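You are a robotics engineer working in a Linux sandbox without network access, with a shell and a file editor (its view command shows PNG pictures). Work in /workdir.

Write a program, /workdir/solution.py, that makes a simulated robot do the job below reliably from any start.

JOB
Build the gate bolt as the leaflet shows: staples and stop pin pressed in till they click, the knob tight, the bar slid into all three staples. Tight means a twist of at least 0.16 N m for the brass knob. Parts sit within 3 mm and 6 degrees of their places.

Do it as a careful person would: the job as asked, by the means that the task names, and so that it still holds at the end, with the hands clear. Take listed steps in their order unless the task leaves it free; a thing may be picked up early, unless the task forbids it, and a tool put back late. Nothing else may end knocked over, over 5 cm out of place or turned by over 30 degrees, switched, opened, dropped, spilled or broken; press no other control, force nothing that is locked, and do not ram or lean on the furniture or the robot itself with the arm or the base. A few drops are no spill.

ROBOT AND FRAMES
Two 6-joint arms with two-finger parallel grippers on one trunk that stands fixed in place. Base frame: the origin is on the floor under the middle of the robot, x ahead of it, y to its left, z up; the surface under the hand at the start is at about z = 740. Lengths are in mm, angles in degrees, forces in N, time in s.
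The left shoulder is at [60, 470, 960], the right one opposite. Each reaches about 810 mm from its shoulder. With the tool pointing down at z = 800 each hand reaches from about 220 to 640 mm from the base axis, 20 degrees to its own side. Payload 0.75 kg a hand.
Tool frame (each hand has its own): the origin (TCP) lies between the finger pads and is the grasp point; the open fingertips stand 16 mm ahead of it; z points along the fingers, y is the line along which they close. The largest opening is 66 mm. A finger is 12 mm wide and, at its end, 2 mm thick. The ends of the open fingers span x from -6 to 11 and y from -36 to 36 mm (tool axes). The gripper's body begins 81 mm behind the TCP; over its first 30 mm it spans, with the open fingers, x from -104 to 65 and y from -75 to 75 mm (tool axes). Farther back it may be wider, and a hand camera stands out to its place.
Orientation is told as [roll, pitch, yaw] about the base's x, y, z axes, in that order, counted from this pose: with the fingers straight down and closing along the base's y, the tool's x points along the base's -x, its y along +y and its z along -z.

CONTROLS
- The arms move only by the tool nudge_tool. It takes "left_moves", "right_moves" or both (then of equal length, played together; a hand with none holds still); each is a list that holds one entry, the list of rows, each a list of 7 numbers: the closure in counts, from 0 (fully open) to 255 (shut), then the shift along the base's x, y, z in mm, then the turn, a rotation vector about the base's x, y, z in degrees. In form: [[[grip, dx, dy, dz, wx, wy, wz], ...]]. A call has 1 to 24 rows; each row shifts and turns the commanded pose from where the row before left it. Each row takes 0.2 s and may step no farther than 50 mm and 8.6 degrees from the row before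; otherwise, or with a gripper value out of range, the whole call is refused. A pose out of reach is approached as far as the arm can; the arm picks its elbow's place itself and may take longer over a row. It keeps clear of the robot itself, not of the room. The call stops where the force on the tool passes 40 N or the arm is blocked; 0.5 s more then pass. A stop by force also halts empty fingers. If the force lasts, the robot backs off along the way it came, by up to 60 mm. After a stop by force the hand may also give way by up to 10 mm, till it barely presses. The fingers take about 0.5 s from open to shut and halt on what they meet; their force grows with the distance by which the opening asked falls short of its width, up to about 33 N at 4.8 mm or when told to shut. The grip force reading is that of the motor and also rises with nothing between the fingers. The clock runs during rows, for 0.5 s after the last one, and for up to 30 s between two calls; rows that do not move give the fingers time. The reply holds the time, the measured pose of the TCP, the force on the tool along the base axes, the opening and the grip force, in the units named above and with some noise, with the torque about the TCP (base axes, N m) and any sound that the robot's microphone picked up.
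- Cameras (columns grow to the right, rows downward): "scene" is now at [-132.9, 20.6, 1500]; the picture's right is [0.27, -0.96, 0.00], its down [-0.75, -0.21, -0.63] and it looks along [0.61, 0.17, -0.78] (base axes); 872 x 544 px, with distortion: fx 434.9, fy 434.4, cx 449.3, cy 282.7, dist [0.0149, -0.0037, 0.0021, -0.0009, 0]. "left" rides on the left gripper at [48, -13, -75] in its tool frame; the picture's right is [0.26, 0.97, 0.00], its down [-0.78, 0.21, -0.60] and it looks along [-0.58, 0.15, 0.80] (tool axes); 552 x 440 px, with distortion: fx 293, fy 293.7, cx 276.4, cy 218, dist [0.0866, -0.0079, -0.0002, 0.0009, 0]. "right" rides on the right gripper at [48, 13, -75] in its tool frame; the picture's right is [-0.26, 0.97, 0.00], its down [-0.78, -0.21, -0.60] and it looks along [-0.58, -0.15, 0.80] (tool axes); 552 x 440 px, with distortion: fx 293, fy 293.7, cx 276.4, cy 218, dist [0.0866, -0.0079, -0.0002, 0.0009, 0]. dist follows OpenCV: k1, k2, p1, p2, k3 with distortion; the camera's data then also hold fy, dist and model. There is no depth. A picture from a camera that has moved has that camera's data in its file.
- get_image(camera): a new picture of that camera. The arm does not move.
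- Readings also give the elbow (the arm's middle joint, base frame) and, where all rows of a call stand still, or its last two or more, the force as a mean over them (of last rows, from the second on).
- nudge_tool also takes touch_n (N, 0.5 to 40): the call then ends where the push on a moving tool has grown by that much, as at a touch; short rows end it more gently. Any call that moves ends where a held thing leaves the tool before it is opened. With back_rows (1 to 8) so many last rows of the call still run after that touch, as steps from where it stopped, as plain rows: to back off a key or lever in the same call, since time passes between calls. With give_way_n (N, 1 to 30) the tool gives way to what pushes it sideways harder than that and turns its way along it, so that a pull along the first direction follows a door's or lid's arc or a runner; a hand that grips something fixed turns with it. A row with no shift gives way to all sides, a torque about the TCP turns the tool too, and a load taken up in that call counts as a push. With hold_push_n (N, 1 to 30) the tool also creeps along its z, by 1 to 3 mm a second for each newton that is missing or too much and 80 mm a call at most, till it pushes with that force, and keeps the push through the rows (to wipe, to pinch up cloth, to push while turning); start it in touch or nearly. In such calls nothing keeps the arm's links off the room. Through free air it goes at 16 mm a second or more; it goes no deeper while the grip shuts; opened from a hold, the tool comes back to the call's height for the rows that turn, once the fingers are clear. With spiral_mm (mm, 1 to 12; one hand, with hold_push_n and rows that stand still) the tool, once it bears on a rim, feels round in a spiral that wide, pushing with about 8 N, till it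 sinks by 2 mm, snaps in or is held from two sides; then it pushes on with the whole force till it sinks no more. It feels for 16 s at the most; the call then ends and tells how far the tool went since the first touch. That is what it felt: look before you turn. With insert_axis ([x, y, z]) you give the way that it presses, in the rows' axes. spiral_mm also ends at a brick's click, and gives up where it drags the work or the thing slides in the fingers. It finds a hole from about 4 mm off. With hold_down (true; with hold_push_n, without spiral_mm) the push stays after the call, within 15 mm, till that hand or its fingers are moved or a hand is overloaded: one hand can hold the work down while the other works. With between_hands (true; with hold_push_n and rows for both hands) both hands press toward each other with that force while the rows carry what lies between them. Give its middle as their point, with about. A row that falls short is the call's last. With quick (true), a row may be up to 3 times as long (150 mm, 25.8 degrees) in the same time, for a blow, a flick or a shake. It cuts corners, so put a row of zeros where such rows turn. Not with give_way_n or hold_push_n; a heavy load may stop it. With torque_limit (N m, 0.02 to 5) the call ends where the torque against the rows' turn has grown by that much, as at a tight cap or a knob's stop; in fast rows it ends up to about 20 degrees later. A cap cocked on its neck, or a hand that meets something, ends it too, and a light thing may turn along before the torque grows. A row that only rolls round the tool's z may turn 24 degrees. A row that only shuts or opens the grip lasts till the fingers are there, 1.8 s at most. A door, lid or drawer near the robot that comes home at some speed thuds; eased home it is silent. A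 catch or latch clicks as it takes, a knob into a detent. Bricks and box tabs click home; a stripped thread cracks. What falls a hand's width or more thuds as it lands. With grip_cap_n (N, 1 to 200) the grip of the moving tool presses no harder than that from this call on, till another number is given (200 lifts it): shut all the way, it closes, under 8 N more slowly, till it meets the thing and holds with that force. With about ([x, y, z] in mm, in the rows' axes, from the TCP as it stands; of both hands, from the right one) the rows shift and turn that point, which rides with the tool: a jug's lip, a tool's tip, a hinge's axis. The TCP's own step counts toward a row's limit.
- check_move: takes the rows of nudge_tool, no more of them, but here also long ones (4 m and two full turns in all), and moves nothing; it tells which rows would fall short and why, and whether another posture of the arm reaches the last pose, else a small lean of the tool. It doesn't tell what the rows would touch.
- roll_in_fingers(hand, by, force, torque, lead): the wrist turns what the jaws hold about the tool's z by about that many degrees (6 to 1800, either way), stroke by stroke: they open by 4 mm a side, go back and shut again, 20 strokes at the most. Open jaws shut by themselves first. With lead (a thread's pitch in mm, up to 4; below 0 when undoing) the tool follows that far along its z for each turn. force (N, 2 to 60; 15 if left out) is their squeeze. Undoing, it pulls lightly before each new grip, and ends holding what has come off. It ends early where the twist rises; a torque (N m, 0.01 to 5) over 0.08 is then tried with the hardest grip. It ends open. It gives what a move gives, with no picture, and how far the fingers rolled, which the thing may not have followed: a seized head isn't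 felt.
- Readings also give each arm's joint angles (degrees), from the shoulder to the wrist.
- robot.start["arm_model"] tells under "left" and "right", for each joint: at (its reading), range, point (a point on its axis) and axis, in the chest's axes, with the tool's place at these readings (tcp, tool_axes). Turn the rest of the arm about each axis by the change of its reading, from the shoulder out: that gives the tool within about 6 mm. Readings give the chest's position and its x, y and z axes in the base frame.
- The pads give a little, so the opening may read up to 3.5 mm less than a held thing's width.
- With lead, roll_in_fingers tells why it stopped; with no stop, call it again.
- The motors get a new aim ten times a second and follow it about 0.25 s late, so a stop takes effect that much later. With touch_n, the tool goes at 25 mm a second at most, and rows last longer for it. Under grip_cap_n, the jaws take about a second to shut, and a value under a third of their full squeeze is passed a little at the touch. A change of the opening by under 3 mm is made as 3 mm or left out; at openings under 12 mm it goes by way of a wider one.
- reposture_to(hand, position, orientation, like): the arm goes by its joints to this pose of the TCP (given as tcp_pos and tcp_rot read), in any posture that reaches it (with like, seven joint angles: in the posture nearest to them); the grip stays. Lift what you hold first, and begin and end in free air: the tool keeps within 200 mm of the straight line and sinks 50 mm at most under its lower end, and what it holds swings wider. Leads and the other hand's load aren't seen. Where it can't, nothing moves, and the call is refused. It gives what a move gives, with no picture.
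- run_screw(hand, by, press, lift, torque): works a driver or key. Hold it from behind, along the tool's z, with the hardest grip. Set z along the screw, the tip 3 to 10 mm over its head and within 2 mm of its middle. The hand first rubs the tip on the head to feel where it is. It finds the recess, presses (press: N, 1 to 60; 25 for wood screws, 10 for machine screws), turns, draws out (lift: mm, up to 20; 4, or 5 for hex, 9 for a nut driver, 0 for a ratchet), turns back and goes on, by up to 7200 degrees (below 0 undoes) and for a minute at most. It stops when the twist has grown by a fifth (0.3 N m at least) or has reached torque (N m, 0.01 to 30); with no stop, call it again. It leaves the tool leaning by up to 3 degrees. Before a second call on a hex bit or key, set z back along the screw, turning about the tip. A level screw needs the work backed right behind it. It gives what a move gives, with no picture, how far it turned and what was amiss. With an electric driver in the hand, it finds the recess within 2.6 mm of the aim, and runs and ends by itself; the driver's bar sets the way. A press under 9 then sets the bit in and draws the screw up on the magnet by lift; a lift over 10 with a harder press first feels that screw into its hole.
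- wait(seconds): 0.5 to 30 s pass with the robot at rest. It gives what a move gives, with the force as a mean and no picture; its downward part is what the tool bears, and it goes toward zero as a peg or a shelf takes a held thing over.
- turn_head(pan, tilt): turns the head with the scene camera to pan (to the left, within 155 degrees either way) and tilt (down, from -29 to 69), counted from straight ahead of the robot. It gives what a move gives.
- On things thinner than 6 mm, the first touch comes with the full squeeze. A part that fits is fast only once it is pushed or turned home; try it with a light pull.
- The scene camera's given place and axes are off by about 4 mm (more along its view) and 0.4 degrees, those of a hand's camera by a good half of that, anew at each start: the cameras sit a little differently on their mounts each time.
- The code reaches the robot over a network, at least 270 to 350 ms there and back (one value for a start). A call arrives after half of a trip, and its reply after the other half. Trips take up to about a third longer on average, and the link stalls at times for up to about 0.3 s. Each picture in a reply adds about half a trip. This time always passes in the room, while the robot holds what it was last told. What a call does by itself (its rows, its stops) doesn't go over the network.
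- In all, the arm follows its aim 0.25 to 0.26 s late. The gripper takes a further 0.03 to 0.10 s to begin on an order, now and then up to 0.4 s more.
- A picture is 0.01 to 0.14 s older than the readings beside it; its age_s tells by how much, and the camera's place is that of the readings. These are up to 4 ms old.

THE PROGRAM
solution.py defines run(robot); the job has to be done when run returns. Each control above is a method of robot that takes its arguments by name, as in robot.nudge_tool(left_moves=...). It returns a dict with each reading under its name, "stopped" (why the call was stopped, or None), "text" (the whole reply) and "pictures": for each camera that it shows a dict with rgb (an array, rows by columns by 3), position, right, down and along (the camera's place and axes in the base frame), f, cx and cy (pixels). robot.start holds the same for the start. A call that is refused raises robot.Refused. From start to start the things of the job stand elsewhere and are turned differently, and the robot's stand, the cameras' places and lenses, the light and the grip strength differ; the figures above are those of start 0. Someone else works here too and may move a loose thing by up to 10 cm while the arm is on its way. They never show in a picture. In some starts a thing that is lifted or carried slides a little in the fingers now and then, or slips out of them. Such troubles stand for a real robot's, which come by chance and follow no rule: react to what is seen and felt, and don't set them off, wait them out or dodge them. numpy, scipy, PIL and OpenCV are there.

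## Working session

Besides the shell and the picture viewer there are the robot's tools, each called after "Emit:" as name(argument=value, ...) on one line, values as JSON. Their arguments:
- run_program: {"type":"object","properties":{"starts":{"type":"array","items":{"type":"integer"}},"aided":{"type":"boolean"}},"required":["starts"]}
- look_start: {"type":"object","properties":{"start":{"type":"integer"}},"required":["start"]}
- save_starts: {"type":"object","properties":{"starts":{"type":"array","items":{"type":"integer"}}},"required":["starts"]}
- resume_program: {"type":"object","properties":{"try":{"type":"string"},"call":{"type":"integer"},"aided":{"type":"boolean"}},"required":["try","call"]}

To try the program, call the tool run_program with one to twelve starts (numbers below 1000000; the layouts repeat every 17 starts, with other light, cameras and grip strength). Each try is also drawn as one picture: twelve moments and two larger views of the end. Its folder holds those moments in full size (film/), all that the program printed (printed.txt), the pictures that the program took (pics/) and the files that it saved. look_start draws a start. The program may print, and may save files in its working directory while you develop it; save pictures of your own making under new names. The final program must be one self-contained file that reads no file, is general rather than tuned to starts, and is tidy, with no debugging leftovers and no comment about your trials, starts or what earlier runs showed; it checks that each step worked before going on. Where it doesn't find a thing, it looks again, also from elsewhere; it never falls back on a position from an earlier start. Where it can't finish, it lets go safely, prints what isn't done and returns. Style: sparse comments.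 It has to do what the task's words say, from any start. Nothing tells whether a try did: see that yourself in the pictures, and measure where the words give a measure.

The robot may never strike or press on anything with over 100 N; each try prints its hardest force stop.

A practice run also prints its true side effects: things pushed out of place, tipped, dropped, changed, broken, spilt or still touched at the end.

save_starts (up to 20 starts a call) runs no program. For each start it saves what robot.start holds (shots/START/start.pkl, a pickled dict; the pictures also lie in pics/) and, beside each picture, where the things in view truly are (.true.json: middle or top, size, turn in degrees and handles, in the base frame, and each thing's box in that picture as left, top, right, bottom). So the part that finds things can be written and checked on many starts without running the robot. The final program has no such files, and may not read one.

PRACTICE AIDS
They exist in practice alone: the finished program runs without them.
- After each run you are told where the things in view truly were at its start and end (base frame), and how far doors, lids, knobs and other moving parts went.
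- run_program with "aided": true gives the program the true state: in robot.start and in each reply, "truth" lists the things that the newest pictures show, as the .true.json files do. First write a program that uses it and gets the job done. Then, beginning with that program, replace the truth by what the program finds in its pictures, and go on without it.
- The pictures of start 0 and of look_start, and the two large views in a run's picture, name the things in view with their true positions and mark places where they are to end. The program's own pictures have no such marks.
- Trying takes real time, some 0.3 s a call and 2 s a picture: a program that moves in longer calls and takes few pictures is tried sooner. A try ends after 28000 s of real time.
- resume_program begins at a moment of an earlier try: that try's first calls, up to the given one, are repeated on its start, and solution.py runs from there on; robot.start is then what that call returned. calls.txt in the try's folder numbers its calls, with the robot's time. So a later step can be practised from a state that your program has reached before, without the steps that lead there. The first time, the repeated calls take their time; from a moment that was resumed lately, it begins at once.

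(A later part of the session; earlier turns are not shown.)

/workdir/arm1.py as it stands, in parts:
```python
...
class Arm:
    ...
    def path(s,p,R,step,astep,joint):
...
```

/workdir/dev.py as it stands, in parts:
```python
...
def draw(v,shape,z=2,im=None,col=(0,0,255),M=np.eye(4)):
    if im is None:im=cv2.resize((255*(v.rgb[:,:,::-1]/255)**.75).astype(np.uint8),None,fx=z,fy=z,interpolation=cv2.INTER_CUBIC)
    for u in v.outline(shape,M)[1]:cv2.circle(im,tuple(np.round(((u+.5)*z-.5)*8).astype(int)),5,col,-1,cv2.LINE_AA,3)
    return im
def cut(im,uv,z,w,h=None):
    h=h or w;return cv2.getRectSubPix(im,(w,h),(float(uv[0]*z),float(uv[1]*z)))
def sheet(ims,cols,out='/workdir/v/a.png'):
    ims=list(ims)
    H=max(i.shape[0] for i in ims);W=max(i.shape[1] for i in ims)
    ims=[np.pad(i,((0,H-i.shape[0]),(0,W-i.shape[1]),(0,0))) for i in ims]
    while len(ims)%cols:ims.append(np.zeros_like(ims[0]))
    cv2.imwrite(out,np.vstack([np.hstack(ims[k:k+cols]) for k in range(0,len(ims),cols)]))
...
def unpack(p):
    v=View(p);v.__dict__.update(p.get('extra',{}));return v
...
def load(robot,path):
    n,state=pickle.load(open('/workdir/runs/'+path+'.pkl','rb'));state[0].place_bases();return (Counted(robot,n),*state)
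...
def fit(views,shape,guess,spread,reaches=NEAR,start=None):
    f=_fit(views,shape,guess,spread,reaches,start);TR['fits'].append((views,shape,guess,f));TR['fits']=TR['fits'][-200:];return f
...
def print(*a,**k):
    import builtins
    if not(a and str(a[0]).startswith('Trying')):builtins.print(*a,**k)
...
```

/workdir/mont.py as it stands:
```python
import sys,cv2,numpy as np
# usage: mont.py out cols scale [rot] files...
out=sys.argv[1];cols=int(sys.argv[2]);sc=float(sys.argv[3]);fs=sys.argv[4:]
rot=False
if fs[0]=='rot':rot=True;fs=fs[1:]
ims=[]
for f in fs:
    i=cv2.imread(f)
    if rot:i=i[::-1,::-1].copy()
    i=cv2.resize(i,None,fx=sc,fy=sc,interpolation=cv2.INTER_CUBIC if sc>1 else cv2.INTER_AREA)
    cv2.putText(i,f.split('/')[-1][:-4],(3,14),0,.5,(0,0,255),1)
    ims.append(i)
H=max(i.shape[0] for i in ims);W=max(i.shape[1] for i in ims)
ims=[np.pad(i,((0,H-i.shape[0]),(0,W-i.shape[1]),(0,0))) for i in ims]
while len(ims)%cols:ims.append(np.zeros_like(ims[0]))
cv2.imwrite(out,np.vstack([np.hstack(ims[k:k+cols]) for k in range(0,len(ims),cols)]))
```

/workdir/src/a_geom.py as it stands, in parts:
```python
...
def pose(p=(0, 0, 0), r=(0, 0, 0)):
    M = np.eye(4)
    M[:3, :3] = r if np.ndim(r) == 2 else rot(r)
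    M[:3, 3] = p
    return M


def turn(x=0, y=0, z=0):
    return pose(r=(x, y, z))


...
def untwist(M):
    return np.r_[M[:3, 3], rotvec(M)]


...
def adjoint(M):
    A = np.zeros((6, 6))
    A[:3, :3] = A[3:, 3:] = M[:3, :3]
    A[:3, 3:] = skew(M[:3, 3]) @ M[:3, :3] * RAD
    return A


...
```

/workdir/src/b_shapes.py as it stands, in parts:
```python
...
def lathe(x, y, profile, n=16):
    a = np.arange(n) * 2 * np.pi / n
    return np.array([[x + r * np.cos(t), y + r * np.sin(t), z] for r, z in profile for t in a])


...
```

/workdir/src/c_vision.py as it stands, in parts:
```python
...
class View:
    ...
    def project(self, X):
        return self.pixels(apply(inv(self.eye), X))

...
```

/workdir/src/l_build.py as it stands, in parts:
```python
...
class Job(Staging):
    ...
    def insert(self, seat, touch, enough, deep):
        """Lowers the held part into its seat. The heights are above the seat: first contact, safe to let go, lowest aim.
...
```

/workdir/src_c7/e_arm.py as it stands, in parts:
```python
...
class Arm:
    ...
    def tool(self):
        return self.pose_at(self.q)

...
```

View /workdir/v/a.png

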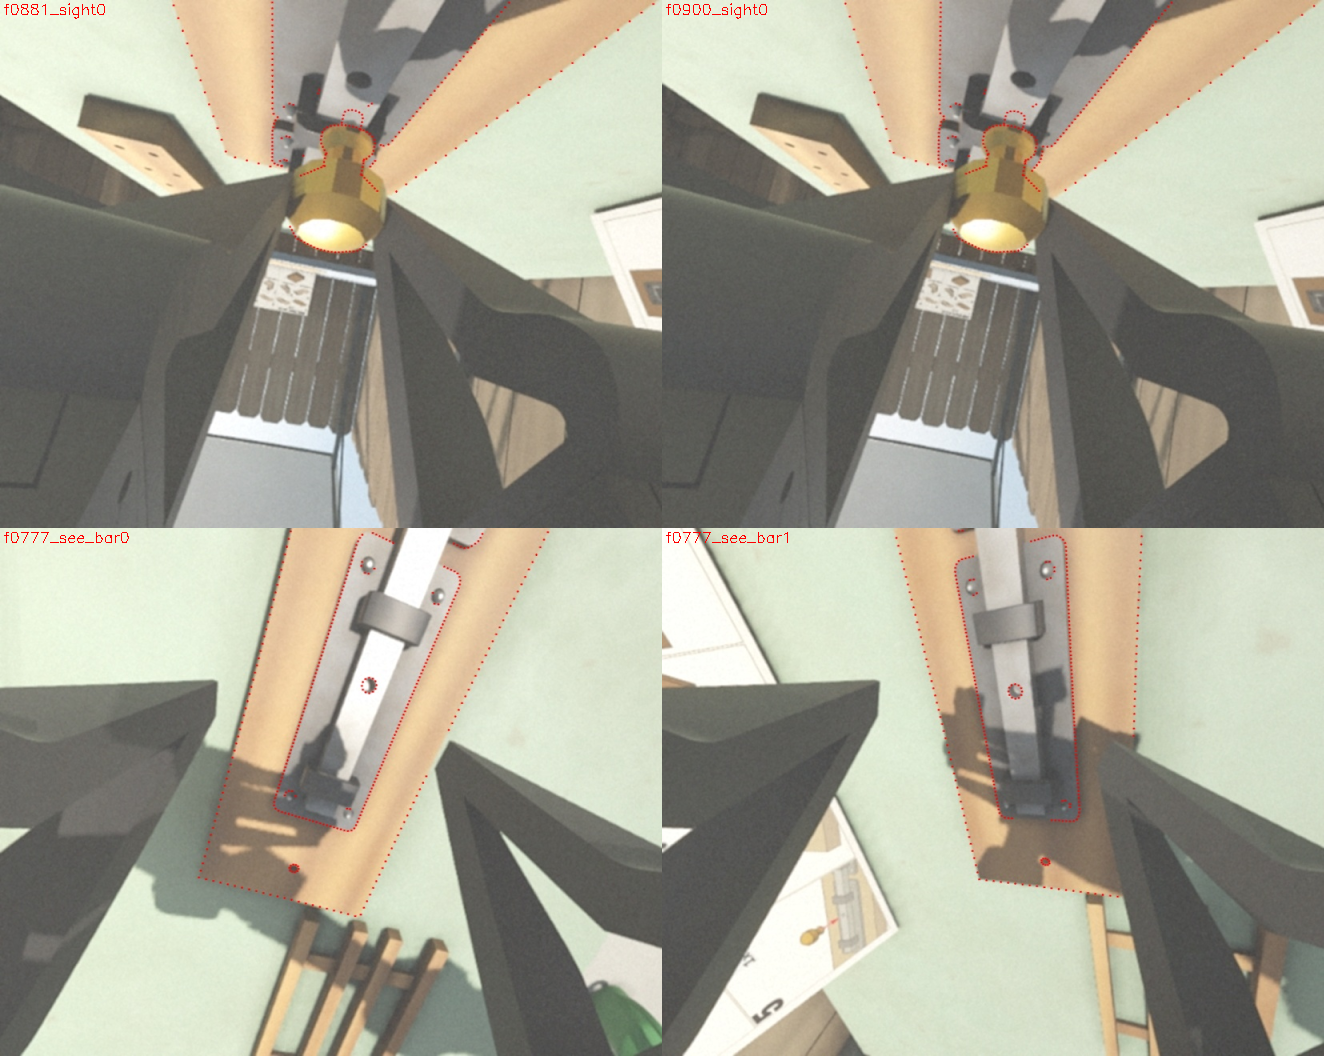

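```bash
cd /workdir && cat > /tmp/z.py <<'E'
import sys;sys.path.insert(0,'/workdir')
from dev import *
ims=[]
for run,n in [a.split(':') for a in sys.argv[1:]]:
    d=pickle.load(open(f'/workdir/runs/{run}/v{int(n):04d}_sight.pkl','rb'))
    (vs,sh,gs,P),(vs2,sh2,gs2,B)=d[0],d[1]
    v=unpack(vs[0]);job=pickle.load(open(f'/workdir/runs/{run}/ck_set_the_knob.pkl','rb'))
    bore=job.bore();z=5
    im=draw(v,sh,z,M=P);im=draw(v,[(lathe(0,0,[(3.8,0)]),'hole')],z,im,(255,0,0),B@bore)
    uv=v.project(P[:3,3])
    ims.append(cut(im,uv+[0,5],z,500,750))
    print(run,n,untwist(inv(B@bore)@P).round(1), untwist(inv(v.tool)@P).round(1))
sheet(ims,3)
E
python3 /tmp/z.py 044_start43:881 044_start43:900 044_start43:932; for s in 6 34 39 40 41 44 47 48; do echo == $s; W=150 ./L 044_start$s | sed -n '/##### set_the_knob/,/##### tighten/p' | sed -n '/> insert/,$p' | grep -E 'fit\[4\]x2|lower'; done
```

```text
044_start43 881 [ 1.8  0.5 15.8  0.5 -0.5  0. ] [  17.6    0.1   27.7    0.1 -131.3    0.3]
044_start43 900 [-0.2  0.1 17.8 -0.4 -1.  -0.5] [  17.2    0.2   28.2    0.4 -132.3    0.9]
044_start43 932 [-0.5  0.4 18.5 -0.1 -1.6 -0. ] [  17.2   -0.    27.8    0.3 -134.1    0.8]
== 6
      fit[4]x2 s=0.76 n=96 d= [ 0.2 0.2 -0.3 0.1 -0.2 -0.1]
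  689-695 lower @[460.3 151.8 820.1] [25. 0.2 30.8] => 2.34 miss [-1. -0. -2.4 0.3 0.1 -0.3] F[-3.3, 5.9, -0.2] 
    fit[4]x2 s=0.97 n=103 d= [ 0.3 -0.3 0.5 -0.8 1.5 0. ]
== 34
      fit[4]x2 s=0.93 n=95 d= [-0. -2.4 -0.2 -1.6 0.2 -0.2]
  648-654 lower @[542.2 308.1 819.8] [23.2 0.3 32.5] => 3.15 miss [-0.8 -0. -3.2 0.7 0.3 -0.3] F[3.4, -1.1, -2.1] 
    fit[4]x2 s=0.87 n=108 d= [ 0.2 0.2 5.6 -0.7 0.5 0. ]
== 39
      fit[4]x2 s=0.70 n=101 d= [ 0.2 0.4 -0. 0.6 -0.1 0. ]
  649-654 lower @[501.8 166.4 820.5] [25.9 0. 30.2] => 2.58 miss [-0.1 -0. -2.7 0.5 0.4 -0.2] F[-0.2, -0.6, -2.8] 
    fit[4]x2 s=0.90 n=107 d= [ 1.2 0. 0.5 -0.3 -0.8 -0. ]
== 40
      fit[4]x2 s=0.72 n=96 d= [-0.3 0. 0.3 -0.2 1.1 -0.1]
  780-785 lower @[434.4 141.4 818.8] [24.9 0.2 29.9] => 3.00 miss [-0.1 0.3 -3.1 -0.4 -0.1 0.1] F[-2.9, 3.3, -1.1] 
    fit[4]x2 s=0.91 n=105 d= [-0.1 -0. 1. -0.3 1.8 0. ]
== 41
      fit[4]x2 s=0.75 n=96 d= [ 0.1 0.3 0.6 0.9 -0.1 0. ]
  657-663 lower @[504.8 189.2 819.1] [23.9 -0. 30.7] => 2.97 miss [ 0. 0.6 -3. 0.4 0.3 -0.3] F[9.2, -1.5, -1.2] 
    fit[4]x2 s=0.94 n=103 d= [-0.1 -0.9 0.7 -1.2 1.3 -0. ]
== 44
      fit[4]x2 s=0.84 n=93 d= [ 0.1 -0. -0.3 0.3 -0.1 -0. ]
  581-586 lower @[495.6 201.8 819.7] [24.7 0.1 31.1] => 3.22 miss [-0.5 0.5 -3.2 0.3 0.1 -0. ] F[3.3, -1.8, -3.3] 
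    fit[4]x2 s=0.95 n=106 d= [-0.1 -1.1 0.8 -0.4 1.6 -0. ]
== 47
      fit[4]x2 s=0.83 n=94 d= [-0.1 0.6 -0.2 1.1 0.6 -0. ]
  651-657 lower @[517.5 271.3 820.3] [25.7 0.1 30.5] => 2.84 miss [ 0. 1.4 -2.9 -0.2 0. 0.1] F[-0.4, -0.4, -1.4] 
    fit[4]x2 s=0.91 n=104 d= [-0. -1.2 0.9 -0.8 1. -0. ]
== 48
      fit[4]x2 s=0.71 n=89 d= [-0. -0.6 -0.6 0.6 -0.2 -0. ]
  776-782 lower @[518.7 381.1 820. ] [24.6 0. 31.7] => 2.74 miss [-0.1 0.1 -2.8 -0.2 -0.1 -0.1] F[-0.4, 0.2, -1.9] 
    fit[4]x2 s=0.77 n=95 d= [ 0.4 0.7 4.7 -0.6 0.2 -0. ]
```

View /workdir/v/a.png

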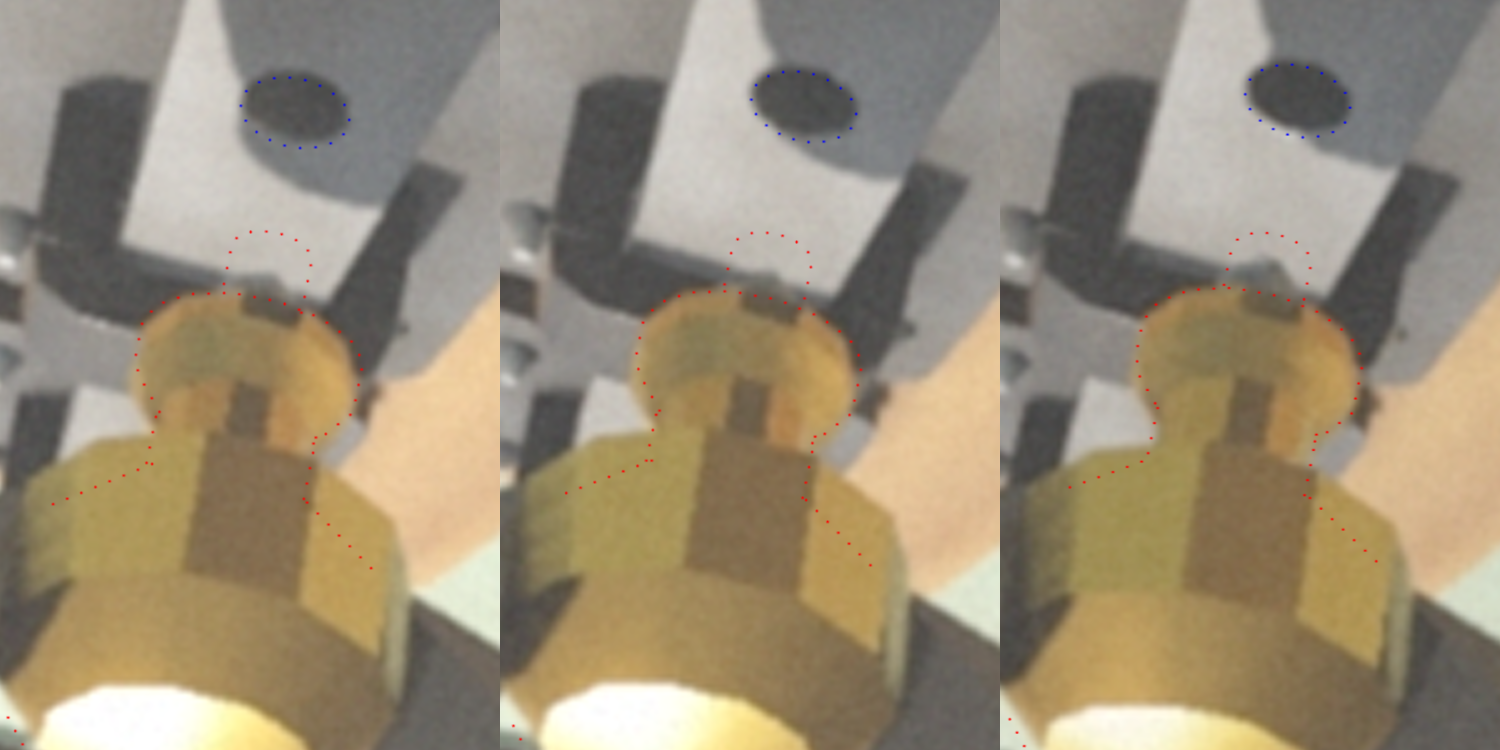

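```bash
cd /workdir && cat > /tmp/h.py <<'E'
import sys;sys.path.insert(0,'/workdir')
from dev import *
names={len(k.shape):n for n,k in KINDS.items()}
rows=[]
for f in sorted(glob.glob('/workdir/runs/04[04]_start*/v*_sight.pkl')):
    d=pickle.load(open(f,'rb'))
    vs,sh,gs,P=d[0];v=unpack(vs[0])
    name='bar' if sh[0][1]=='unseen' else 'knob' if sh[0][1]=='brass' else {2:'pin',5:'staple',9:'back',7:'keeper'}[len(sh)]
    tips=v.tool@pose(TIP);A=adjoint(pose(tips[:3,3]-gs[:3,3],tips[:3,:3]))
    f0=fit([v],sh,gs,A@np.diag([1.5,.4,1.5,1,3,1])**2@A.T)
    D=A@np.diag([2.5,.4,2.5,1,8,1])**2@A.T
    res=[]
    for a in (0,8,-8,16,-16):
        S=tips@turn(y=a)@inv(tips)@gs
        res.append(fit([v],sh,gs,D,NEAR,S))
    b=max(res,key=lambda r:r.score)
    rel=lambda M:untwist(inv(tips)@M@inv(gs)@tips)[[0,2,4]].round(1)
    rows.append((name,f.split('/')[-2][4:]+':'+f.split('/')[-1][1:5],round(f0.score,2),rel(f0.pose),round(b.score,2),rel(b.pose)))
for r in sorted(rows,key=lambda r:r[0]):
    if r[2]<.62 or r[4]-r[2]>.06 or abs(r[5][2]-r[3][2])>4:print(*r)
for n in set(r[0] for r in rows):print(n,np.percentile([r[2] for r in rows if r[0]==n],(0,10,50,90)),np.percentile([r[4] for r in rows if r[0]==n],(0,10,50,90)),sum(r[0]==n for r in rows))
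E
python3 /tmp/h.py
```

```text
Traceback (most recent call last):
  File "/tmp/h.py", line 8, in <module>
    name='bar' if sh[0][1]=='unseen' else 'knob' if sh[0][1]=='brass' else {2:'pin',5:'staple',9:'back',7:'keeper'}[len(sh)]
                                                                           ~~~~~~~~~~~~~~~~~~~~~~~~~~~~~~~~~~~~~~~~^^^^^^^^^
KeyError: 4
```

```bash
cd /workdir && sed -i "s/{2:'pin',5/{4:'pin',3:'pin',2:'pin',5/" /tmp/h.py && python3 /tmp/h.py
```

```text
bar start45:0645 0.55 [-0.2 -0.1 -6.3] 0.64 [ -1.   -0.3 -11.3]
bar start47:0545 0.53 [ 0.5 -0.4 -0.8] 0.53 [ 4.7 -5.2 10.7]
keeper start8:0229 0.58 [-0.5 -0.6 -3.3] 0.59 [-0.5 -0.6 -3.4]
keeper start45:0279 0.61 [0.1 0.1 0.1] 0.62 [0.  0.1 0.3]
knob start43:0881 0.42 [-1.3  1.3 -0.9] 0.8 [  0.2  -0.8 -17.5]
knob start43:0890 0.45 [-0.1  0.3 -0.4] 0.83 [  1.7  -1.6 -16.8]
knob start43:0900 0.45 [-0.   0.  -0.6] 0.85 [  1.8  -1.6 -16.1]
knob start43:0909 0.42 [ 0.1 -0.2 -0.5] 0.84 [  2.   -1.8 -15.5]
knob start43:0920 0.57 [ 0.1 -0.3 -1. ] 0.93 [  1.3  -1.5 -12.2]
knob start43:0932 0.49 [ 0.1 -0.4 -0.3] 0.82 [  1.3  -1.6 -11.4]
staple start1:0381 0.74 [-0.7  1.5  6.1] 0.79 [-0.6 -0.8 -0.9]
staple start1:0467 0.7 [-0.4  1.5  6.1] 0.81 [-0.4 -0.9 -1.2]
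staple start11:0248 0.21 [-0.6 -0.6 -0.4] 0.2 [-0.8 -1.  -0.8]
staple start11:0504 0.58 [0.9 0.9 1.5] 0.62 [-0.2  1.7  7. ]
staple start2:0350 0.75 [-1.1  0.8  6. ] 0.88 [-1.  -1.4 -1.3]
staple start2:0507 0.73 [-1.2  0.6  6.2] 0.87 [-1.2 -1.7 -1.2]
staple start8:0420 0.64 [0.3 1.  3.7] 0.74 [-0.4  1.5  6.8]
staple start39:0439 0.67 [-0.7  0.5  4.6] 0.75 [-1.1  1.   6.6]
staple start45:0511 0.7 [-0.3  0.5 -0.3] 0.71 [-0.2  3.1  9.7]
staple start6:0558 0.67 [0.1 1.2 5.5] 0.79 [ 0.2 -1.  -1.2]
bar [0.53 0.55 0.68 0.77] [0.53 0.64 0.69 0.78] 11
pin [0.63 0.72 0.9  0.96] [0.68 0.72 0.9  0.97] 24
keeper [0.58 0.62 0.71 0.95] [0.59 0.62 0.71 0.95] 20
back [0.82 0.87 0.94 0.98] [0.83 0.87 0.94 0.98] 19
staple [0.21 0.7  0.88 0.95] [0.2  0.75 0.88 0.96] 53
knob [0.42 0.45 0.73 0.82] [0.71 0.74 0.78 0.86] 23
```

```bash
cd /workdir && W=150 ./L 044_start44 'zzz' | sed -n '/##### tighten/,/##### press_the_st/p' | grep -v 'fit\[' | head -90
```

```text
##### tighten_the_knob 594 t 1283.4 real 512 cpu 52
=== ck tighten_the_knob 594
594 > tighten
  594-595 open_to 44 o=44.1 
  595-598 travel @[496.9 193.3 854.4] q[ 32. 38. 72. 1. 69. 160.] t1299.0 
  598-600 settle @[496.9 193.3 824.4] 0.70 1.20 [0. 0. 0.] miss [ 0.3 -0.1 -0.7 -0.3 -0.3 0.3] F[6.5, -4.3, -1.4] 
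         tw 602 q6 155.3 aim 154.1 [-0.07, 0.01, 0.17] [2.3, -1.4, -1.1] 25.5
  601-602 open_to 0 o=25.5 
         tw 603 q6 78.9 aim 78.1 [0.33, 0.25, 0.13] [10.2, -6.9, 0.5] 25.2
         tw 604 q6 1.5 aim 2.1 [0.18, -0.2, 0.13] [-1.9, 1.2, -0.7] 25.2
         tw 605 q6 -74.4 aim -73.9 [-0.1, -0.05, 0.21] [-10.0, 5.2, 1.0] 25.2
         tw 606 q6 -148.9 aim -149.9 [0.21, 0.18, 0.18] [-3.5, 2.3, 0.4] 25.2
         tw 607 q6 -156.9 aim -157.9 [0.13, 0.11, 0.18] [-7.0, 4.2, 0.3] 25.2
  602-607 turn_knob [-0. -0. -0. -0. -0. -1.] 0.13 => 0 
  607-608 open_to 44 o=44.1 
  611-614 settle @[496.9 193.3 823.6] 0.70 1.20 [0. 0. 0.] miss [-0.3 0.2 -0.4 0.1 0.1 -0.1] F[-0.5, 0.0, -0.7] 
         tw 616 q6 155.2 aim 153.7 [0.01, -0.17, 0.15] [-0.1, -0.1, -0.6] 24.4
  615-616 open_to 0 o=24.4 
         tw 617 q6 79.2 aim 77.7 [0.29, 0.43, 0.18] [3.6, -3.0, 5.2] 23.5
      *** 618 ['heard: pop, pop, pop'] None
         tw 618 q6 1.2 aim 1.7 [-0.03, 0.02, 0.11] [-11.9, 5.7, 0.5] 23.2
         tw 619 q6 -74.9 aim -74.3 [0.0, 0.01, 0.22] [-5.0, 3.2, 0.7] 22.9
         tw 620 q6 -76.6 aim -75.8 [-0.03, -0.29, 0.17] [-6.5, 3.8, -0.6] 22.9
      *** 621 [] stopped in row 3 (left hand): the held thing left the tool; the commanded pose is now the measured one
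         tw 621 q6 -78.2 aim -78.2 [0.03, -0.14, 0.08] [-2.1, 1.8, -0.8] 0.0
  616-621 turn_knob [-0. -0. -0. -0. -0. -1.] 0.14 => !! the knob has left the fingers 
594-621 tighten => !! the knob has left the fingers 
TROUBLE 621 tighten_the_knob the knob has left the fingers
621 > recover
  621 > let_go left
         tw 622 q6 -78.3 aim -78.2 [0.0, -0.1, 0.1] [-1.1, 0.6, -0.5] 0.0
         tw 623 q6 -77.8 aim -78.0 [-0.05, -0.07, -0.05] [-2.6, 1.6, -2.1] 0.0
  621-623 let_go 
  623 > let_go right
  623-624 let_go 
         tw 625 q6 1.0 aim -1.4 [-0.03, -0.09, 0.02] [-0.5, -0.8, 0.5] 0.0
      624-625 travel @[ 250. 480. 1050.] q[ -3. -33. 121. 2. 91. 1.] t1383.4 
  624-626 review 
  626 > seek
  626-626 seek 
621-626 recover 
626 > tighten
  626-627 open_to 44 o=43.8 
  627-629 travel @[496.9 193.3 853.6] q[ 29. 39. 71. 7. 71. 155.] t1393.2 
  629-633 settle @[496.9 193.3 823.6] 0.70 1.20 [0. 0. 0.] miss [-0.2 0.4 1. 0.7 -0.3 -0.1] F[7.5, -4.7, -1.8] 
         tw 635 q6 154.7 aim 155.4 [-0.07, 0.04, 0.18] [2.0, -2.1, -0.1] 24.4
  634-635 open_to 0 o=24.4 
         tw 636 q6 80.9 aim 79.4 [-0.06, -0.08, 0.26] [3.4, -0.2, -4.1] 23.8
         tw 637 q6 79.0 aim 77.9 [-0.26, -0.45, 0.29] [-3.9, 3.2, -4.5] 23.8
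         tw 638 q6 77.4 aim 76.4 [-0.31, -0.4, 0.19] [-2.6, 3.3, -5.0] 23.8
         tw 639 q6 76.2 aim 74.9 [-0.14, -0.02, 0.24] [5.9, -1.0, -3.8] 23.8
         tw 640 q6 74.4 aim 73.4 [0.0, -0.27, 0.18] [3.4, -0.8, -2.7] 23.8
         tw 641 q6 73.0 aim 71.9 [-0.28, -0.34, 0.22] [-0.1, 1.2, -3.1] 23.8
         tw 642 q6 71.4 aim 70.4 [-0.04, -0.02, 0.11] [11.5, -4.3, -1.6] 23.8
         tw 643 q6 70.1 aim 68.9 [-0.3, -0.42, 0.23] [0.3, 0.3, -4.2] 23.8
         tw 644 q6 68.9 aim 67.4 [-0.21, -0.13, 0.22] [5.6, -2.0, -3.2] 23.8
         tw 645 q6 66.9 aim 65.9 [-0.31, -0.48, 0.18] [-2.5, 2.9, -4.1] 23.8
         tw 646 q6 65.9 aim 64.4 [-0.22, -0.09, 0.21] [5.9, -1.8, -2.8] 23.8
         tw 647 q6 63.9 aim 62.9 [-0.05, -0.32, 0.21] [3.7, -0.4, -4.3] 23.8
         tw 648 q6 62.9 aim 61.4 [-0.2, 0.02, 0.19] [9.7, -5.1, -1.8] 23.8
         tw 649 q6 61.0 aim 59.9 [0.01, -0.18, 0.16] [6.6, -2.6, -3.3] 23.8
  635-649 turn_knob [-0. -0. -0. -0. -0. -1.] 0.09 => 0.20 
  649-650 open_to 44 o=43.8 
    651-652 open_to 66 o=65.8 
    652-653 travel @[519. 198.7 907.2] q[24. 40. 60. 19. 82. 87.] t1442.7 
    654-655 travel @[484.6 213.2 907.3] q[23. 23. 89. 23. 58. 20.] t1446.9 
  651-656 see_knob knob[496 193 802] => 4.23 
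626-656 tighten => !! the knob is stuck above the bar 
TROUBLE 656 tighten_the_knob the knob is stuck above the bar
656 > recover
  656 > let_go left
  656-657 let_go 
  657 > let_go right
  657-658 let_go 
      658-659 travel @[ 250. 480. 1050.] q[ -3. -34. 123. 5. 89. -1.] t1454.4 
  658-660 review 
  660 > seek
  660-660 seek 
656-660 recover 
660 > tighten
  660-661 open_to 44 o=43.8 
  661-663 travel @[496.1 193. 852.9] q[ 28. 40. 71. 7. 71. 154.] t1464.2 
  663-666 settle @[496.1 193. 822.9] 0.70 1.20 [0. 0. 0.] miss [-0.1 -0. 0.2 0.5 0.3 0. ] F[2.8, -1.5, -1.3] 
         tw 668 q6 154.9 aim 155.9 [0.2, 0.14, 0.05] [5.1, -3.5, 0.4] 25.8
  667-668 open_to 0 o=25.8 
         tw 669 q6 80.7 aim 79.9 [-0.11, -0.03, 0.18] [-7.2, 4.2, 0.4] 25.8
         tw 670 q6 5.8 aim 3.9 [-0.23, 0.17, 0.12] [5.1, -4.3, 0.3] 25.8
         tw 671 q6 -71.8 aim -72.1 [0.29, 0.37, 0.12] [7.0, -4.3, 1.1] 25.8
         tw 672 q6 -148.6 aim -148.1 [-0.07, -0.02, 0.16] [-11.4, 7.3, 0.0] 25.8
         tw 673 q6 -156.7 aim -156.1 [0.02, 0.08, 0.22] [-8.5, 4.6, 0.1] 25.8
```

```bash
cd /workdir && for s in 6 34 39 40 41 44 47 48; do echo == $s; ./L 044_start$s | sed -n '/##### tighten/,/##### [a-s]/p' | grep -E 'open_to 0|turn_knob|see_knob|TROUBLE' | sed -E 's/.*open_to 0 +o=/o/; s/.*turn_knob.*\] /T/; s/.*see_knob.*=>/SEE/' | tr '\n' ' ' ; echo; ./L 044_start$s | sed -n '/##### set_the_knob/,/##### tighten/p' | grep see_knob; done; W=150 ./L 044_start47 | grep -B32 -m1 'TROUBLE 788' | grep -v fit
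```

```text
== 6
o25.8  T0.10 => 0  o25.9  T0.12 => 0  o25.3  T0.11 => 0  o25.8  T0.11 => 0  o25.6  T0.11 => 0  o25.6  T0.11 => 0  o25.9  T0.10 => 0.32  SEE -0.18  
697-703 see_knob knob[468 155 803] => 5.52 
== 34
o25.4  T0.10 => 0  o25.7  T0.08 => 0.07  o25.9  T0.10 => 0.07  o25.2  T0.10 => 0  o25.9  T0.09 => 0.06  o25.4  T0.10 => 0  o25.9  T0.10 => 0.25  SEE 0.26  
656-661 see_knob knob[541 299 804] => 5.60 
== 39
o25.5  T0.09 => 0.11  o25.8  T0.10 => 0  o25.5  T0.10 => 0  o25.5  T0.10 => 0.07  o25.8  T0.10 => 0  o25.2  T0.10 => 0  o25.8  T0.10 => 0.25  SEE -1.03  
656-661 see_knob knob[500 160 804] => 5.47 
== 40
o25.5  T0.06 => 0.14  o25.8  T0.06 => 0.12  o25.8  T0.05 => 0.15  o25.2  T0.06 => 0.15  o25.8  T0.06 => 0.12  o25.8  T0.06 => 0.12  o25.5  T0.06 => 0.32  SEE -0.22  
787-793 see_knob knob[442 144 804] => 6.05 
== 41
o25.8  T0.15 => 0  o25.8  T0.15 => 0  o26.0  T0.15 => 0.08  o25.5  T0.15 => 0.07  o26.0  T0.15 => 0  o25.5  T0.15 => 0  o26.0  T0.15 => 0.28  SEE -0.42  
665-670 see_knob knob[502 181 804] => 5.60 
== 44
o25.5  T0.13 => 0  o24.4  T0.14 => !! the knob has left the fingers  TROUBLE 621 tighten_the_knob the knob has left the fingers o24.4  T0.09 => 0.20  SEE 4.23  TROUBLE 656 tighten_the_knob the knob is stuck above the bar o25.8  T0.14 => 0  o25.2  T0.13 => 0.09  o25.8  T0.14 => 0.12  o25.8  T0.13 => 0  o25.5  T0.14 => 0.29  SEE -0.05  
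588-594 see_knob knob[497 193 804] => 5.78 
== 47
o25.9  T0.13 => 0  o25.2  T0.12 => 0.14  o25.9  T0.13 => 0  o25.5  T0.14 => 0  o25.5  T0.13 => 0  o24.8  T0.14 => !! the knob has left the fingers  TROUBLE 788 tighten_the_knob the knob has left the fingers o25.9  T0.15 => 0  o25.9  T0.15 => 0.19  SEE 0.18  
659-665 see_knob knob[520 263 804] => 5.94 
== 48
o25.2  T0.06 => 0.10  o25.8  T0.07 => 0.15  o25.3  T0.07 => 0.15  o25.8  T0.08 => 0.13  o25.3  T0.08 => 0  o25.7  T0.08 => 0.11  o25.7  T0.09 => 0.44  SEE -0.24  
784-789 see_knob knob[518 373 803] => 4.69 
         tw 757 q6 155.2 aim 153.4 [0.15, 0.03, 0.0] [4.9, -1.5, 0.1] 25.5
  756-757 open_to 0 o=25.5 
         tw 758 q6 79.3 aim 77.4 [0.01, 0.14, 0.06] [1.9, -2.1, 1.2] 25.5
         tw 759 q6 2.0 aim 1.4 [0.0, -0.09, 0.14] [-6.4, 1.7, 0.4] 25.5
         tw 760 q6 -74.2 aim -74.6 [-0.11, -0.21, 0.16] [-10.8, 4.2, -0.2] 25.5
         tw 761 q6 -149.3 aim -150.6 [0.13, -0.02, 0.21] [-11.1, 5.0, 0.0] 25.5
         tw 762 q6 -157.0 aim -158.6 [0.1, -0.04, 0.2] [-10.4, 4.5, 0.1] 25.5
  757-762 turn_knob [-0. -0. -0. -0. -0. -1.] 0.13 => 0 
  762-763 open_to 44 o=44.4 
  766-769 settle @[520.4 262.6 820.5] 0.70 1.20 [0. 0. 0.] miss [ 0.1 0.1 -0.1 -0.4 0. -0.1] F[-0.3, 1.0, -0.5] 
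         tw 771 q6 155.7 aim 153.6 [-0.13, -0.11, -0.01] [1.7, -1.0, -0.2] 24.8
  770-771 open_to 0 o=24.8 
         tw 772 q6 80.3 aim 77.6 [-0.01, -0.06, 0.25] [-4.5, -0.1, 2.8] 24.1
         tw 773 q6 78.4 aim 76.1 [0.22, 0.31, 0.16] [-1.9, -0.5, 3.0] 23.7
         tw 774 q6 77.2 aim 74.6 [0.14, 0.44, 0.25] [1.3, -2.7, 4.0] 23.7
         tw 775 q6 75.9 aim 73.1 [0.09, 0.46, 0.23] [1.2, -1.8, 3.8] 23.7
         tw 776 q6 73.7 aim 71.6 [0.06, 0.19, 0.19] [-3.8, -1.1, 1.9] 23.7
         tw 777 q6 72.4 aim 70.1 [0.1, 0.45, 0.11] [4.8, -3.4, 4.1] 23.7
         tw 778 q6 71.0 aim 68.6 [0.11, 0.26, 0.15] [-2.3, 0.2, 2.2] 23.7
         tw 779 q6 69.7 aim 67.1 [0.05, 0.13, 0.15] [-7.6, 1.0, 3.0] 23.7
         tw 780 q6 68.0 aim 65.6 [0.11, 0.25, 0.18] [-4.6, 0.2, 2.1] 23.7
         tw 781 q6 66.2 aim 64.1 [0.27, 0.4, 0.16] [-1.8, -0.8, 3.1] 23.7
         tw 782 q6 64.8 aim 62.6 [0.04, 0.1, 0.17] [-8.5, 1.0, 1.5] 23.7
         tw 783 q6 63.2 aim 61.1 [0.05, 0.15, 0.17] [-5.2, 0.0, 1.3] 23.7
         tw 784 q6 61.8 aim 59.6 [0.2, 0.54, 0.22] [2.7, -2.6, 5.8] 23.7
         tw 785 q6 60.3 aim 58.1 [0.08, 0.14, 0.13] [-5.9, 0.0, 2.6] 23.7
         tw 786 q6 58.8 aim 56.6 [0.07, 0.22, 0.16] [-5.2, 1.0, 2.8] 23.7
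         tw 787 q6 -18.6 aim -19.4 [0.0, 0.18, 0.18] [-7.2, 2.1, 1.3] 23.7
      *** 788 [] stopped in row 17 (left hand): the held thing left the tool; the commanded pose is now the measured one
         tw 788 q6 -86.4 aim -86.4 [-0.03, 0.17, -0.14] [-0.5, 0.9, -0.5] 0.0
  771-788 turn_knob [-0. -0. -0. -0. -0. -1.] 0.14 => !! the knob has left the fingers 
665-788 tighten => !! the knob has left the fingers cpu1.9
TROUBLE 788 tighten_the_knob the knob has left the fingers
```

```bash
cd /workdir && W=210 ./L 044_start49 'open_to|send|settle|fit\[|travel' | sed -n '/##### start_the_bar/,$p' | head -112 | cut -c1-200
```

```text
##### start_the_bar 546 t 1193.2 real 487 cpu 58
=== ck start_the_bar 546
546 > fetch bar[581 418 746] (@[-163. 0. 11.]) 
    551-551 find_bore left bar[566 426 746] (View,View) => @[565.8 426.2 746.3] 
  546-551 examine bar[581 418 746] => bar[566 426 746] 
  551 > turn_over bar[566 426 746]
    551 > pick left bar[566 426 746] grip(z[-0. 0.01 1. ],o30,w0.33) @[0. 0. 7.]
      554-554 confirm View bar[566 426 746] 
      556-561 lower @[568.9 424.5 761.5] => -0.85 miss [-0.7 0.5 0.9 -0.2 0.3 0.1] F[-5.4, -0.2, -1.1] 
    551-563 pick 
    563 > put_down left @[574.6 232.6 767.9] 32
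      567-571 lower @[575.3 236.9 789.3] => 0.27 miss [-1.9 0.9 0. 0.8 0.3 -0.1] F[11.9, -6.1, -2.2] 
    563-574 put_down 
  551-574 turn_over => True 
    579-579 find_bore left bar[583 247 767] (View,View) => @[582.9 246.8 766.7] 
  574-579 examine bar[590 230 746] => bar[583 247 767] cpu1.7
  579 > turn_over bar[583 247 767]
  579-579 turn_over => False 
  579 > move bar[583 247 767] (grip(z[ 0. 0. -1.],o32,w1.00),grip(z[ 0. 0. -1.],o32,w1.00),grip(z[-0.17 0. -0.98],o32,w0.86))
    579 > drag bar[583 247 767]
      583-589 lower @[581.2 249.8 787.9] [ 3.5 0. 16.2] => -0.60 miss [-0.6 -0. 0.6 0.3 0.2 -0. ] F[7.6, -3.6, -1.2] 
    579-591 drag 
  579-591 move => True 
    596-596 find_bore left bar[582 245 763] (View,View) => @[582. 244.8 763.4] 
  591-596 examine bar[601 247 767] => bar[582 245 763] 
  596 > move bar[582 245 763] (grip(z[ 0. 0. -1.],o32,w1.00),grip(z[ 0. 0. -1.],o32,w1.00),grip(z[-0.17 0. -0.98],o32,w0.86))
    596 > drag bar[582 245 763]
      600-606 lower @[580.2 247.9 787.5] [ 3.5 0. 16.2] => -0.13 miss [ 1.4 -1.1 -0.2 -0.3 -0. 0.2] F[-7.4, 3.3, -0.5] 
    596-608 drag 
  596-608 move => True 
    613-613 find_bore left bar[583 250 763] (View,View) => @[582.7 250. 763.1] 
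  608-613 examine bar[600 245 763] => bar[583 250 763] 
  613 > move bar[583 250 763] (grip(z[ 0. 0. -1.],o32,w1.00),grip(z[ 0. 0. -1.],o32,w1.00),grip(z[-0.17 0. -0.98],o32,w0.86))
    613 > drag bar[583 250 763]
      617-623 lower @[581. 253. 787.2] [ 3.5 0. 16.2] => 0.28 miss [ 1.5 -0.3 -0.4 -0.3 -0.2 -0. ] F[-4.0, 1.1, 0.0] 
    613-625 drag 
  613-625 move => True 
    630-630 find_bore left bar[583 251 763] (View,View) => @[582.7 250.7 762.8] 
  625-630 examine bar[601 250 763] => bar[583 251 763] 
  630 > move bar[583 251 763] (grip(z[ 0. 0. -1.],o32,w1.00),grip(z[ 0. 0. -1.],o32,w1.00),grip(z[-0.17 0. -0.98],o32,w0.86))
    630 > drag bar[583 251 763]
      633-639 lower @[581. 253.7 787. ] [ 3.5 0. 16.2] => 0.12 miss [-0.1 -0.3 -0.2 -0. 0.1 -0. ] F[-3.0, 1.9, -0.9] 
    630-641 drag 
  630-641 move => True 
    646-646 find_bore left bar[583 252 764] (View,View) => @[583.2 251.9 763.6] 
  641-646 examine bar[601 251 763] => bar[583 252 764] 
  646 > move bar[583 252 764] (grip(z[ 0. 0. -1.],o32,w1.00),grip(z[ 0. 0. -1.],o32,w1.00),grip(z[-0.17 0. -0.98],o32,w0.86))
    646 > drag bar[583 252 764]
      649-656 lower @[581.4 254.9 787.8] [ 3.5 0. 16.2] => 0.02 miss [-0.2 0.2 -0. 0.1 0.3 -0. ] F[0.6, -0.7, -0.9] 
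    646-658 drag 
  646-658 move => True 
    663-663 find_bore left bar[583 251 764] (View,View) => @[582.9 250.8 763.6] 
  658-663 examine bar[601 252 764] => bar[583 251 764] 
  663 > move bar[583 251 764] (grip(z[ 0. 0. -1.],o32,w1.00),grip(z[ 0. 0. -1.],o32,w1.00),grip(z[-0.17 0. -0.98],o32,w0.86))
    663 > drag bar[583 251 764]
      666-673 lower @[581.2 253.8 787.7] [ 3.5 0. 16.2] => -0.57 miss [ 0.1 -0.3 0.5 0. 0. -0. ] F[-4.2, 3.4, -0.7] 
    663-675 drag 
  663-675 move => True 
    680-680 find_bore left bar[583 251 764] (View,View) => @[582.9 250.7 763.7] 
  675-680 examine bar[601 251 764] => bar[583 251 764] 
  680 > move bar[583 251 764] (grip(z[ 0. 0. -1.],o32,w1.00),grip(z[ 0. 0. -1.],o32,w1.00),grip(z[-0.17 0. -0.98],o32,w0.86))
    680 > drag bar[583 251 764]
      687-693 lower @[581.2 253.8 787.8] [ 3.5 0. 16.2] => -0.49 miss [-0.6 0.1 0.4 0.2 0.2 -0.1] F[3.1, -1.1, -1.7] 
    680-695 drag 
  680-695 move => True 
546-695 fetch => !! there is no good grip on the bar cpu12.1
TROUBLE 695 start_the_bar there is no good grip on the bar
695 > recover
  695 > let_go left
  695-697 let_go 
  697 > let_go right
  697-698 let_go 
  698-700 review 
  700 > seek
  700-700 seek 
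695-700 recover 
700 > fetch bar[601 251 764] (@[-163. 0. 11.]) 
    705-705 find_bore left bar[585 265 764] (View,View) => @[585.2 264.9 763.8] 
  700-705 examine bar[601 251 764] => bar[585 265 764] 
  705 > turn_over bar[585 265 764]
  705-705 turn_over => False 
  705 > move bar[585 265 764] (grip(z[ 0. 0. -1.],o32,w1.00),grip(z[ 0. 0. -1.],o32,w1.00),grip(z[-0.17 0. -0.98],o32,w0.86))
    705 > drag bar[585 265 764]
      709-717 lower @[585.2 268.4 784.7] [ 3.5 0. 16.2] => -1.22 miss [ 0. -0.3 1.1 0.5 -0.3 -0. ] F[-5.9, 2.9, -0.3] 
    705-719 drag 
  705-719 move => True 
    724-724 find_bore left bar[599 247 745] (View,View) => @[599.2 246.7 745.2] 
  719-724 examine bar[603 265 764] => bar[599 247 745] 
  724 > turn_over bar[599 247 745]
    724 > pick left bar[599 247 745] grip(z[-0. -0. 1.],o25,w0.26) @[0. 0. 7.]
      728-728 confirm View bar[599 245 745] 
      730-735 lower @[598.7 241.1 760.4] => -2.72 miss [-1.2 0.7 2.7 0.3 0.4 0. ] F[13.8, -5.1, -0.9] 
    724-741 pick 
    741 > put_down left @[570.2 208.4 767.8] 32
      744-748 lower @[570.8 212. 788.4] => -0.52 miss [ 1.4 -0.5 0.3 -0. -0.3 -0. ] F[-2.9, 1.4, -3.1] 
    741-751 put_down 
  724-751 turn_over => True cpu1.5
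    756-762 find_bore left bar[576 206 749] => @[576.1 205.5 748.6] 
  751-762 examine bar[585 206 746] => bar[576 206 749] cpu2.3
  762 > move bar[576 206 749] (grip(z[ 0. 0. -1.],o32,w1.00),grip(z[ 0. 0. -1.],o32,w1.00),grip(z[-0.17 0. -0.98],o32,w0.86))
    762 > drag bar[576 206 749]
      767-774 lower @[576.1 209. 770.8] [ 3.5 0. 16.2] => 3.19 miss [-0.3 0.3 -3.2 0. 0.1 -0.1] F[1.7, -1.1, -0.4] 
    762-774 drag => !! a pose is out of reach 
  762-774 move => !! a pose is out of reach 
700-774 fetch => !! a pose is out of reach cpu7.2
TROUBLE 774 start_the_bar a pose is out of reach
774 > recover
  774 > let_go left
  774-776 let_go 
  776 > let_go right
  776-777 let_go 
  777-779 review 
```

```bash
cd /workdir/runs/044_start49; python3 ../../mont.py ../../v/a.png 2 0.75 f0551_examine0.jpg f0579_examine0.jpg f0596_examine1.jpg f0762_examine0.jpg; ls f0551* f0579*; python3 - <<'E'
import json,glob
for s in (49,15,32):
  for f in glob.glob(f'/workdir/shots/{s}/pics/*scene.true.json')+glob.glob(f'/workdir/shots/{s}/*scene.true.json'):
    for t in json.load(open(f)) if isinstance(json.load(open(f)),list) else json.load(open(f)).get('things',[]):
        if 'bar' in t['name']:print(s,t)
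E
```

```text
f0551_examine0.jpg
f0551_find_bore0.jpg
f0579_examine0.jpg
f0579_find_bore0.jpg
15 {'name': 'slide bar', 'centre': [593.0, 228.0, 746.0], 'size': [190.0, 18.0, 12.0], 'yaw': -154.0, 'tilt': 0, 'foot_top_z': [740.0, 752.0], 'box': [463, 203, 483, 263]}[ WARN:0@0.029] global loadsave.cpp:275 findDecoder imread_('f0596_examine1.jpg'): can't open/read file: check file path/integrity
Traceback (most recent call last):
  File "/workdir/runs/044_start49/../../mont.py", line 10, in <module>
    i=cv2.resize(i,None,fx=sc,fy=sc,interpolation=cv2.INTER_CUBIC if sc>1 else cv2.INTER_AREA)
cv2.error: OpenCV(4.12.0) /io/opencv/modules/imgproc/src/resize.cpp:4208: error: (-215:Assertion failed) !ssize.empty() in function 'resize'
```

View /workdir/v/a.png

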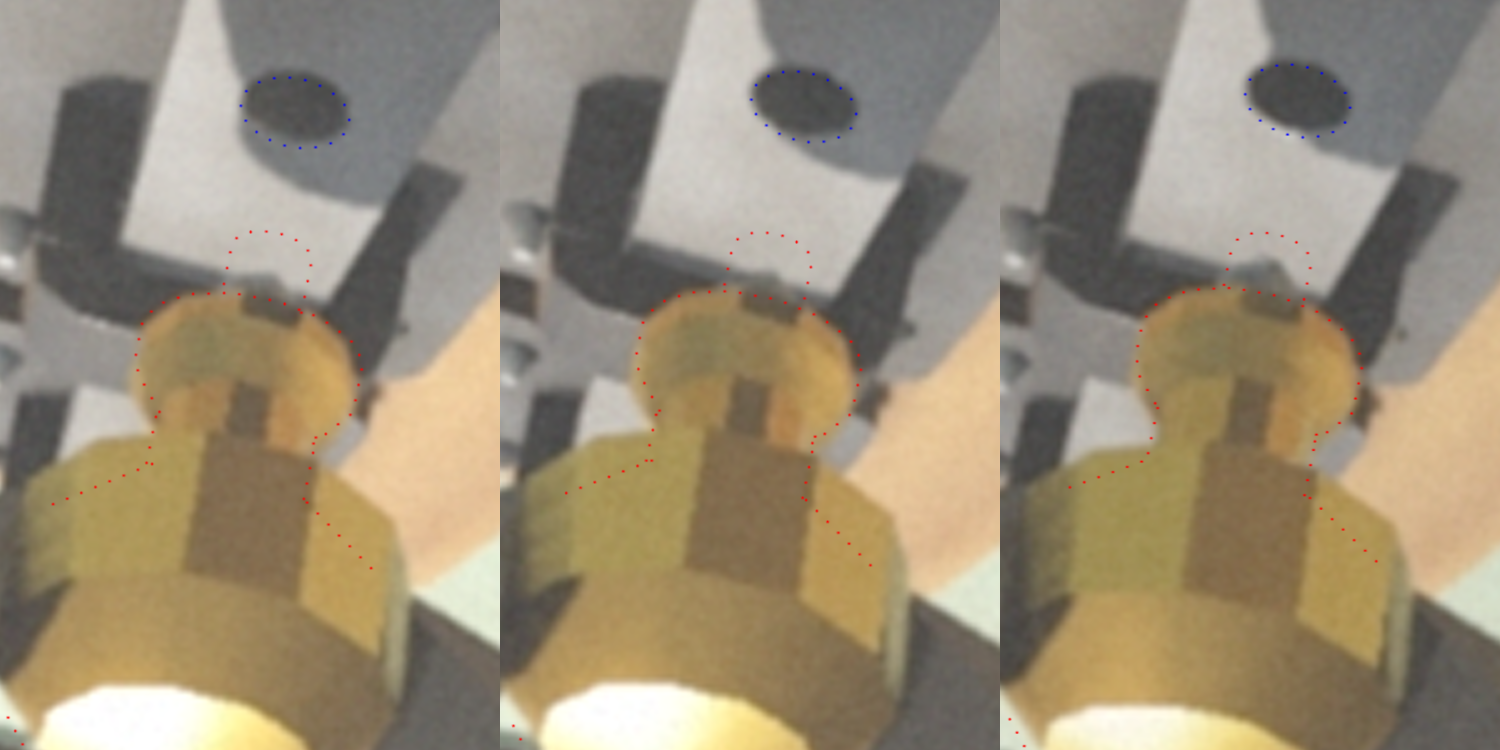

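```bash
cd /workdir/runs/044_start49; W=200 ../../L 044_start49 'open_to|send|settle|travel' | grep -E 'bar\[' | head -14; cat > /tmp/b.py <<'E'
import sys;sys.path.insert(0,'/workdir')
from dev import *
ims=[]
for f in sys.argv[1:]:
    d=pickle.load(open(f,'rb'))
    vs,sh,gs,P=d[0]
    for p in vs[:2]:
        v=unpack(p);ims.append(draw(v,BAR,1,M=P))
sheet(ims,3)
E
python3 /tmp/b.py v0551_examine.pkl v0579_examine.pkl v0762_examine.pkl; ls f0*_examine0.jpg | head -30 | tr '\n' ' '
```

```text
  116-116 find_bore left bar[594 233 746] (View,View) => @[594.2 233.2 745.6] 
112-116 examine bar[591 233 752] => bar[594 233 746] 
116 > move bar[594 233 746] (grip(z[ 0. 0. -1.],o32,w1.00),grip(z[ 0. 0. -1.],o27,w0.80)) 
  116-116 plan_move bar[594 233 746] (grip(z[ 0. 0. -1.],o32,w1.00),grip(z[ 0. 0. -1.],o27,w0.80)) => (left,grip(z[-0.17 0. -0.98],o32,w0.86),@[0. 0. 6.],@[581. 418. 740.]) cpu3.6
  116 > pick left bar[594 233 746] grip(z[-0.17 0. -0.98],o32,w0.86) @[0. 0. 6.]
    120-120 confirm View bar[594 233 746] 
546 > fetch bar[581 418 746] (@[-163. 0. 11.]) 
    551-551 find_bore left bar[566 426 746] (View,View) => @[565.8 426.2 746.3] 
  546-551 examine bar[581 418 746] => bar[566 426 746] 
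  551 > turn_over bar[566 426 746]
    551 > pick left bar[566 426 746] grip(z[-0. 0.01 1. ],o30,w0.33) @[0. 0. 7.]
      554-554 confirm View bar[566 426 746] 
    579-579 find_bore left bar[583 247 767] (View,View) => @[582.9 246.8 766.7] 
  574-579 examine bar[590 230 746] => bar[583 247 767] cpu1.7
f0085_examine0.jpg f0094_examine0.jpg f0104_examine0.jpg f0112_examine0.jpg f0116_examine0.jpg f0143_examine0.jpg f0234_examine0.jpg f0268_examine0.jpg f0272_examine0.jpg f0322_examine0.jpg f0331_examine0.jpg f0386_examine0.jpg f0413_examine0.jpg f0473_examine0.jpg f0498_examine0.jpg f0551_examine0.jpg f0579_examine0.jpg f0596_examine0.jpg f0613_examine0.jpg f0630_examine0.jpg f0646_examine0.jpg f0663_examine0.jpg f0680_examine0.jpg f0705_examine0.jpg f0724_examine0.jpg f0762_examine0.jpg f0791_examine0.jpg f0825_examine0.jpg f0857_examine0.jpg f0888_examine0.jpg 
```

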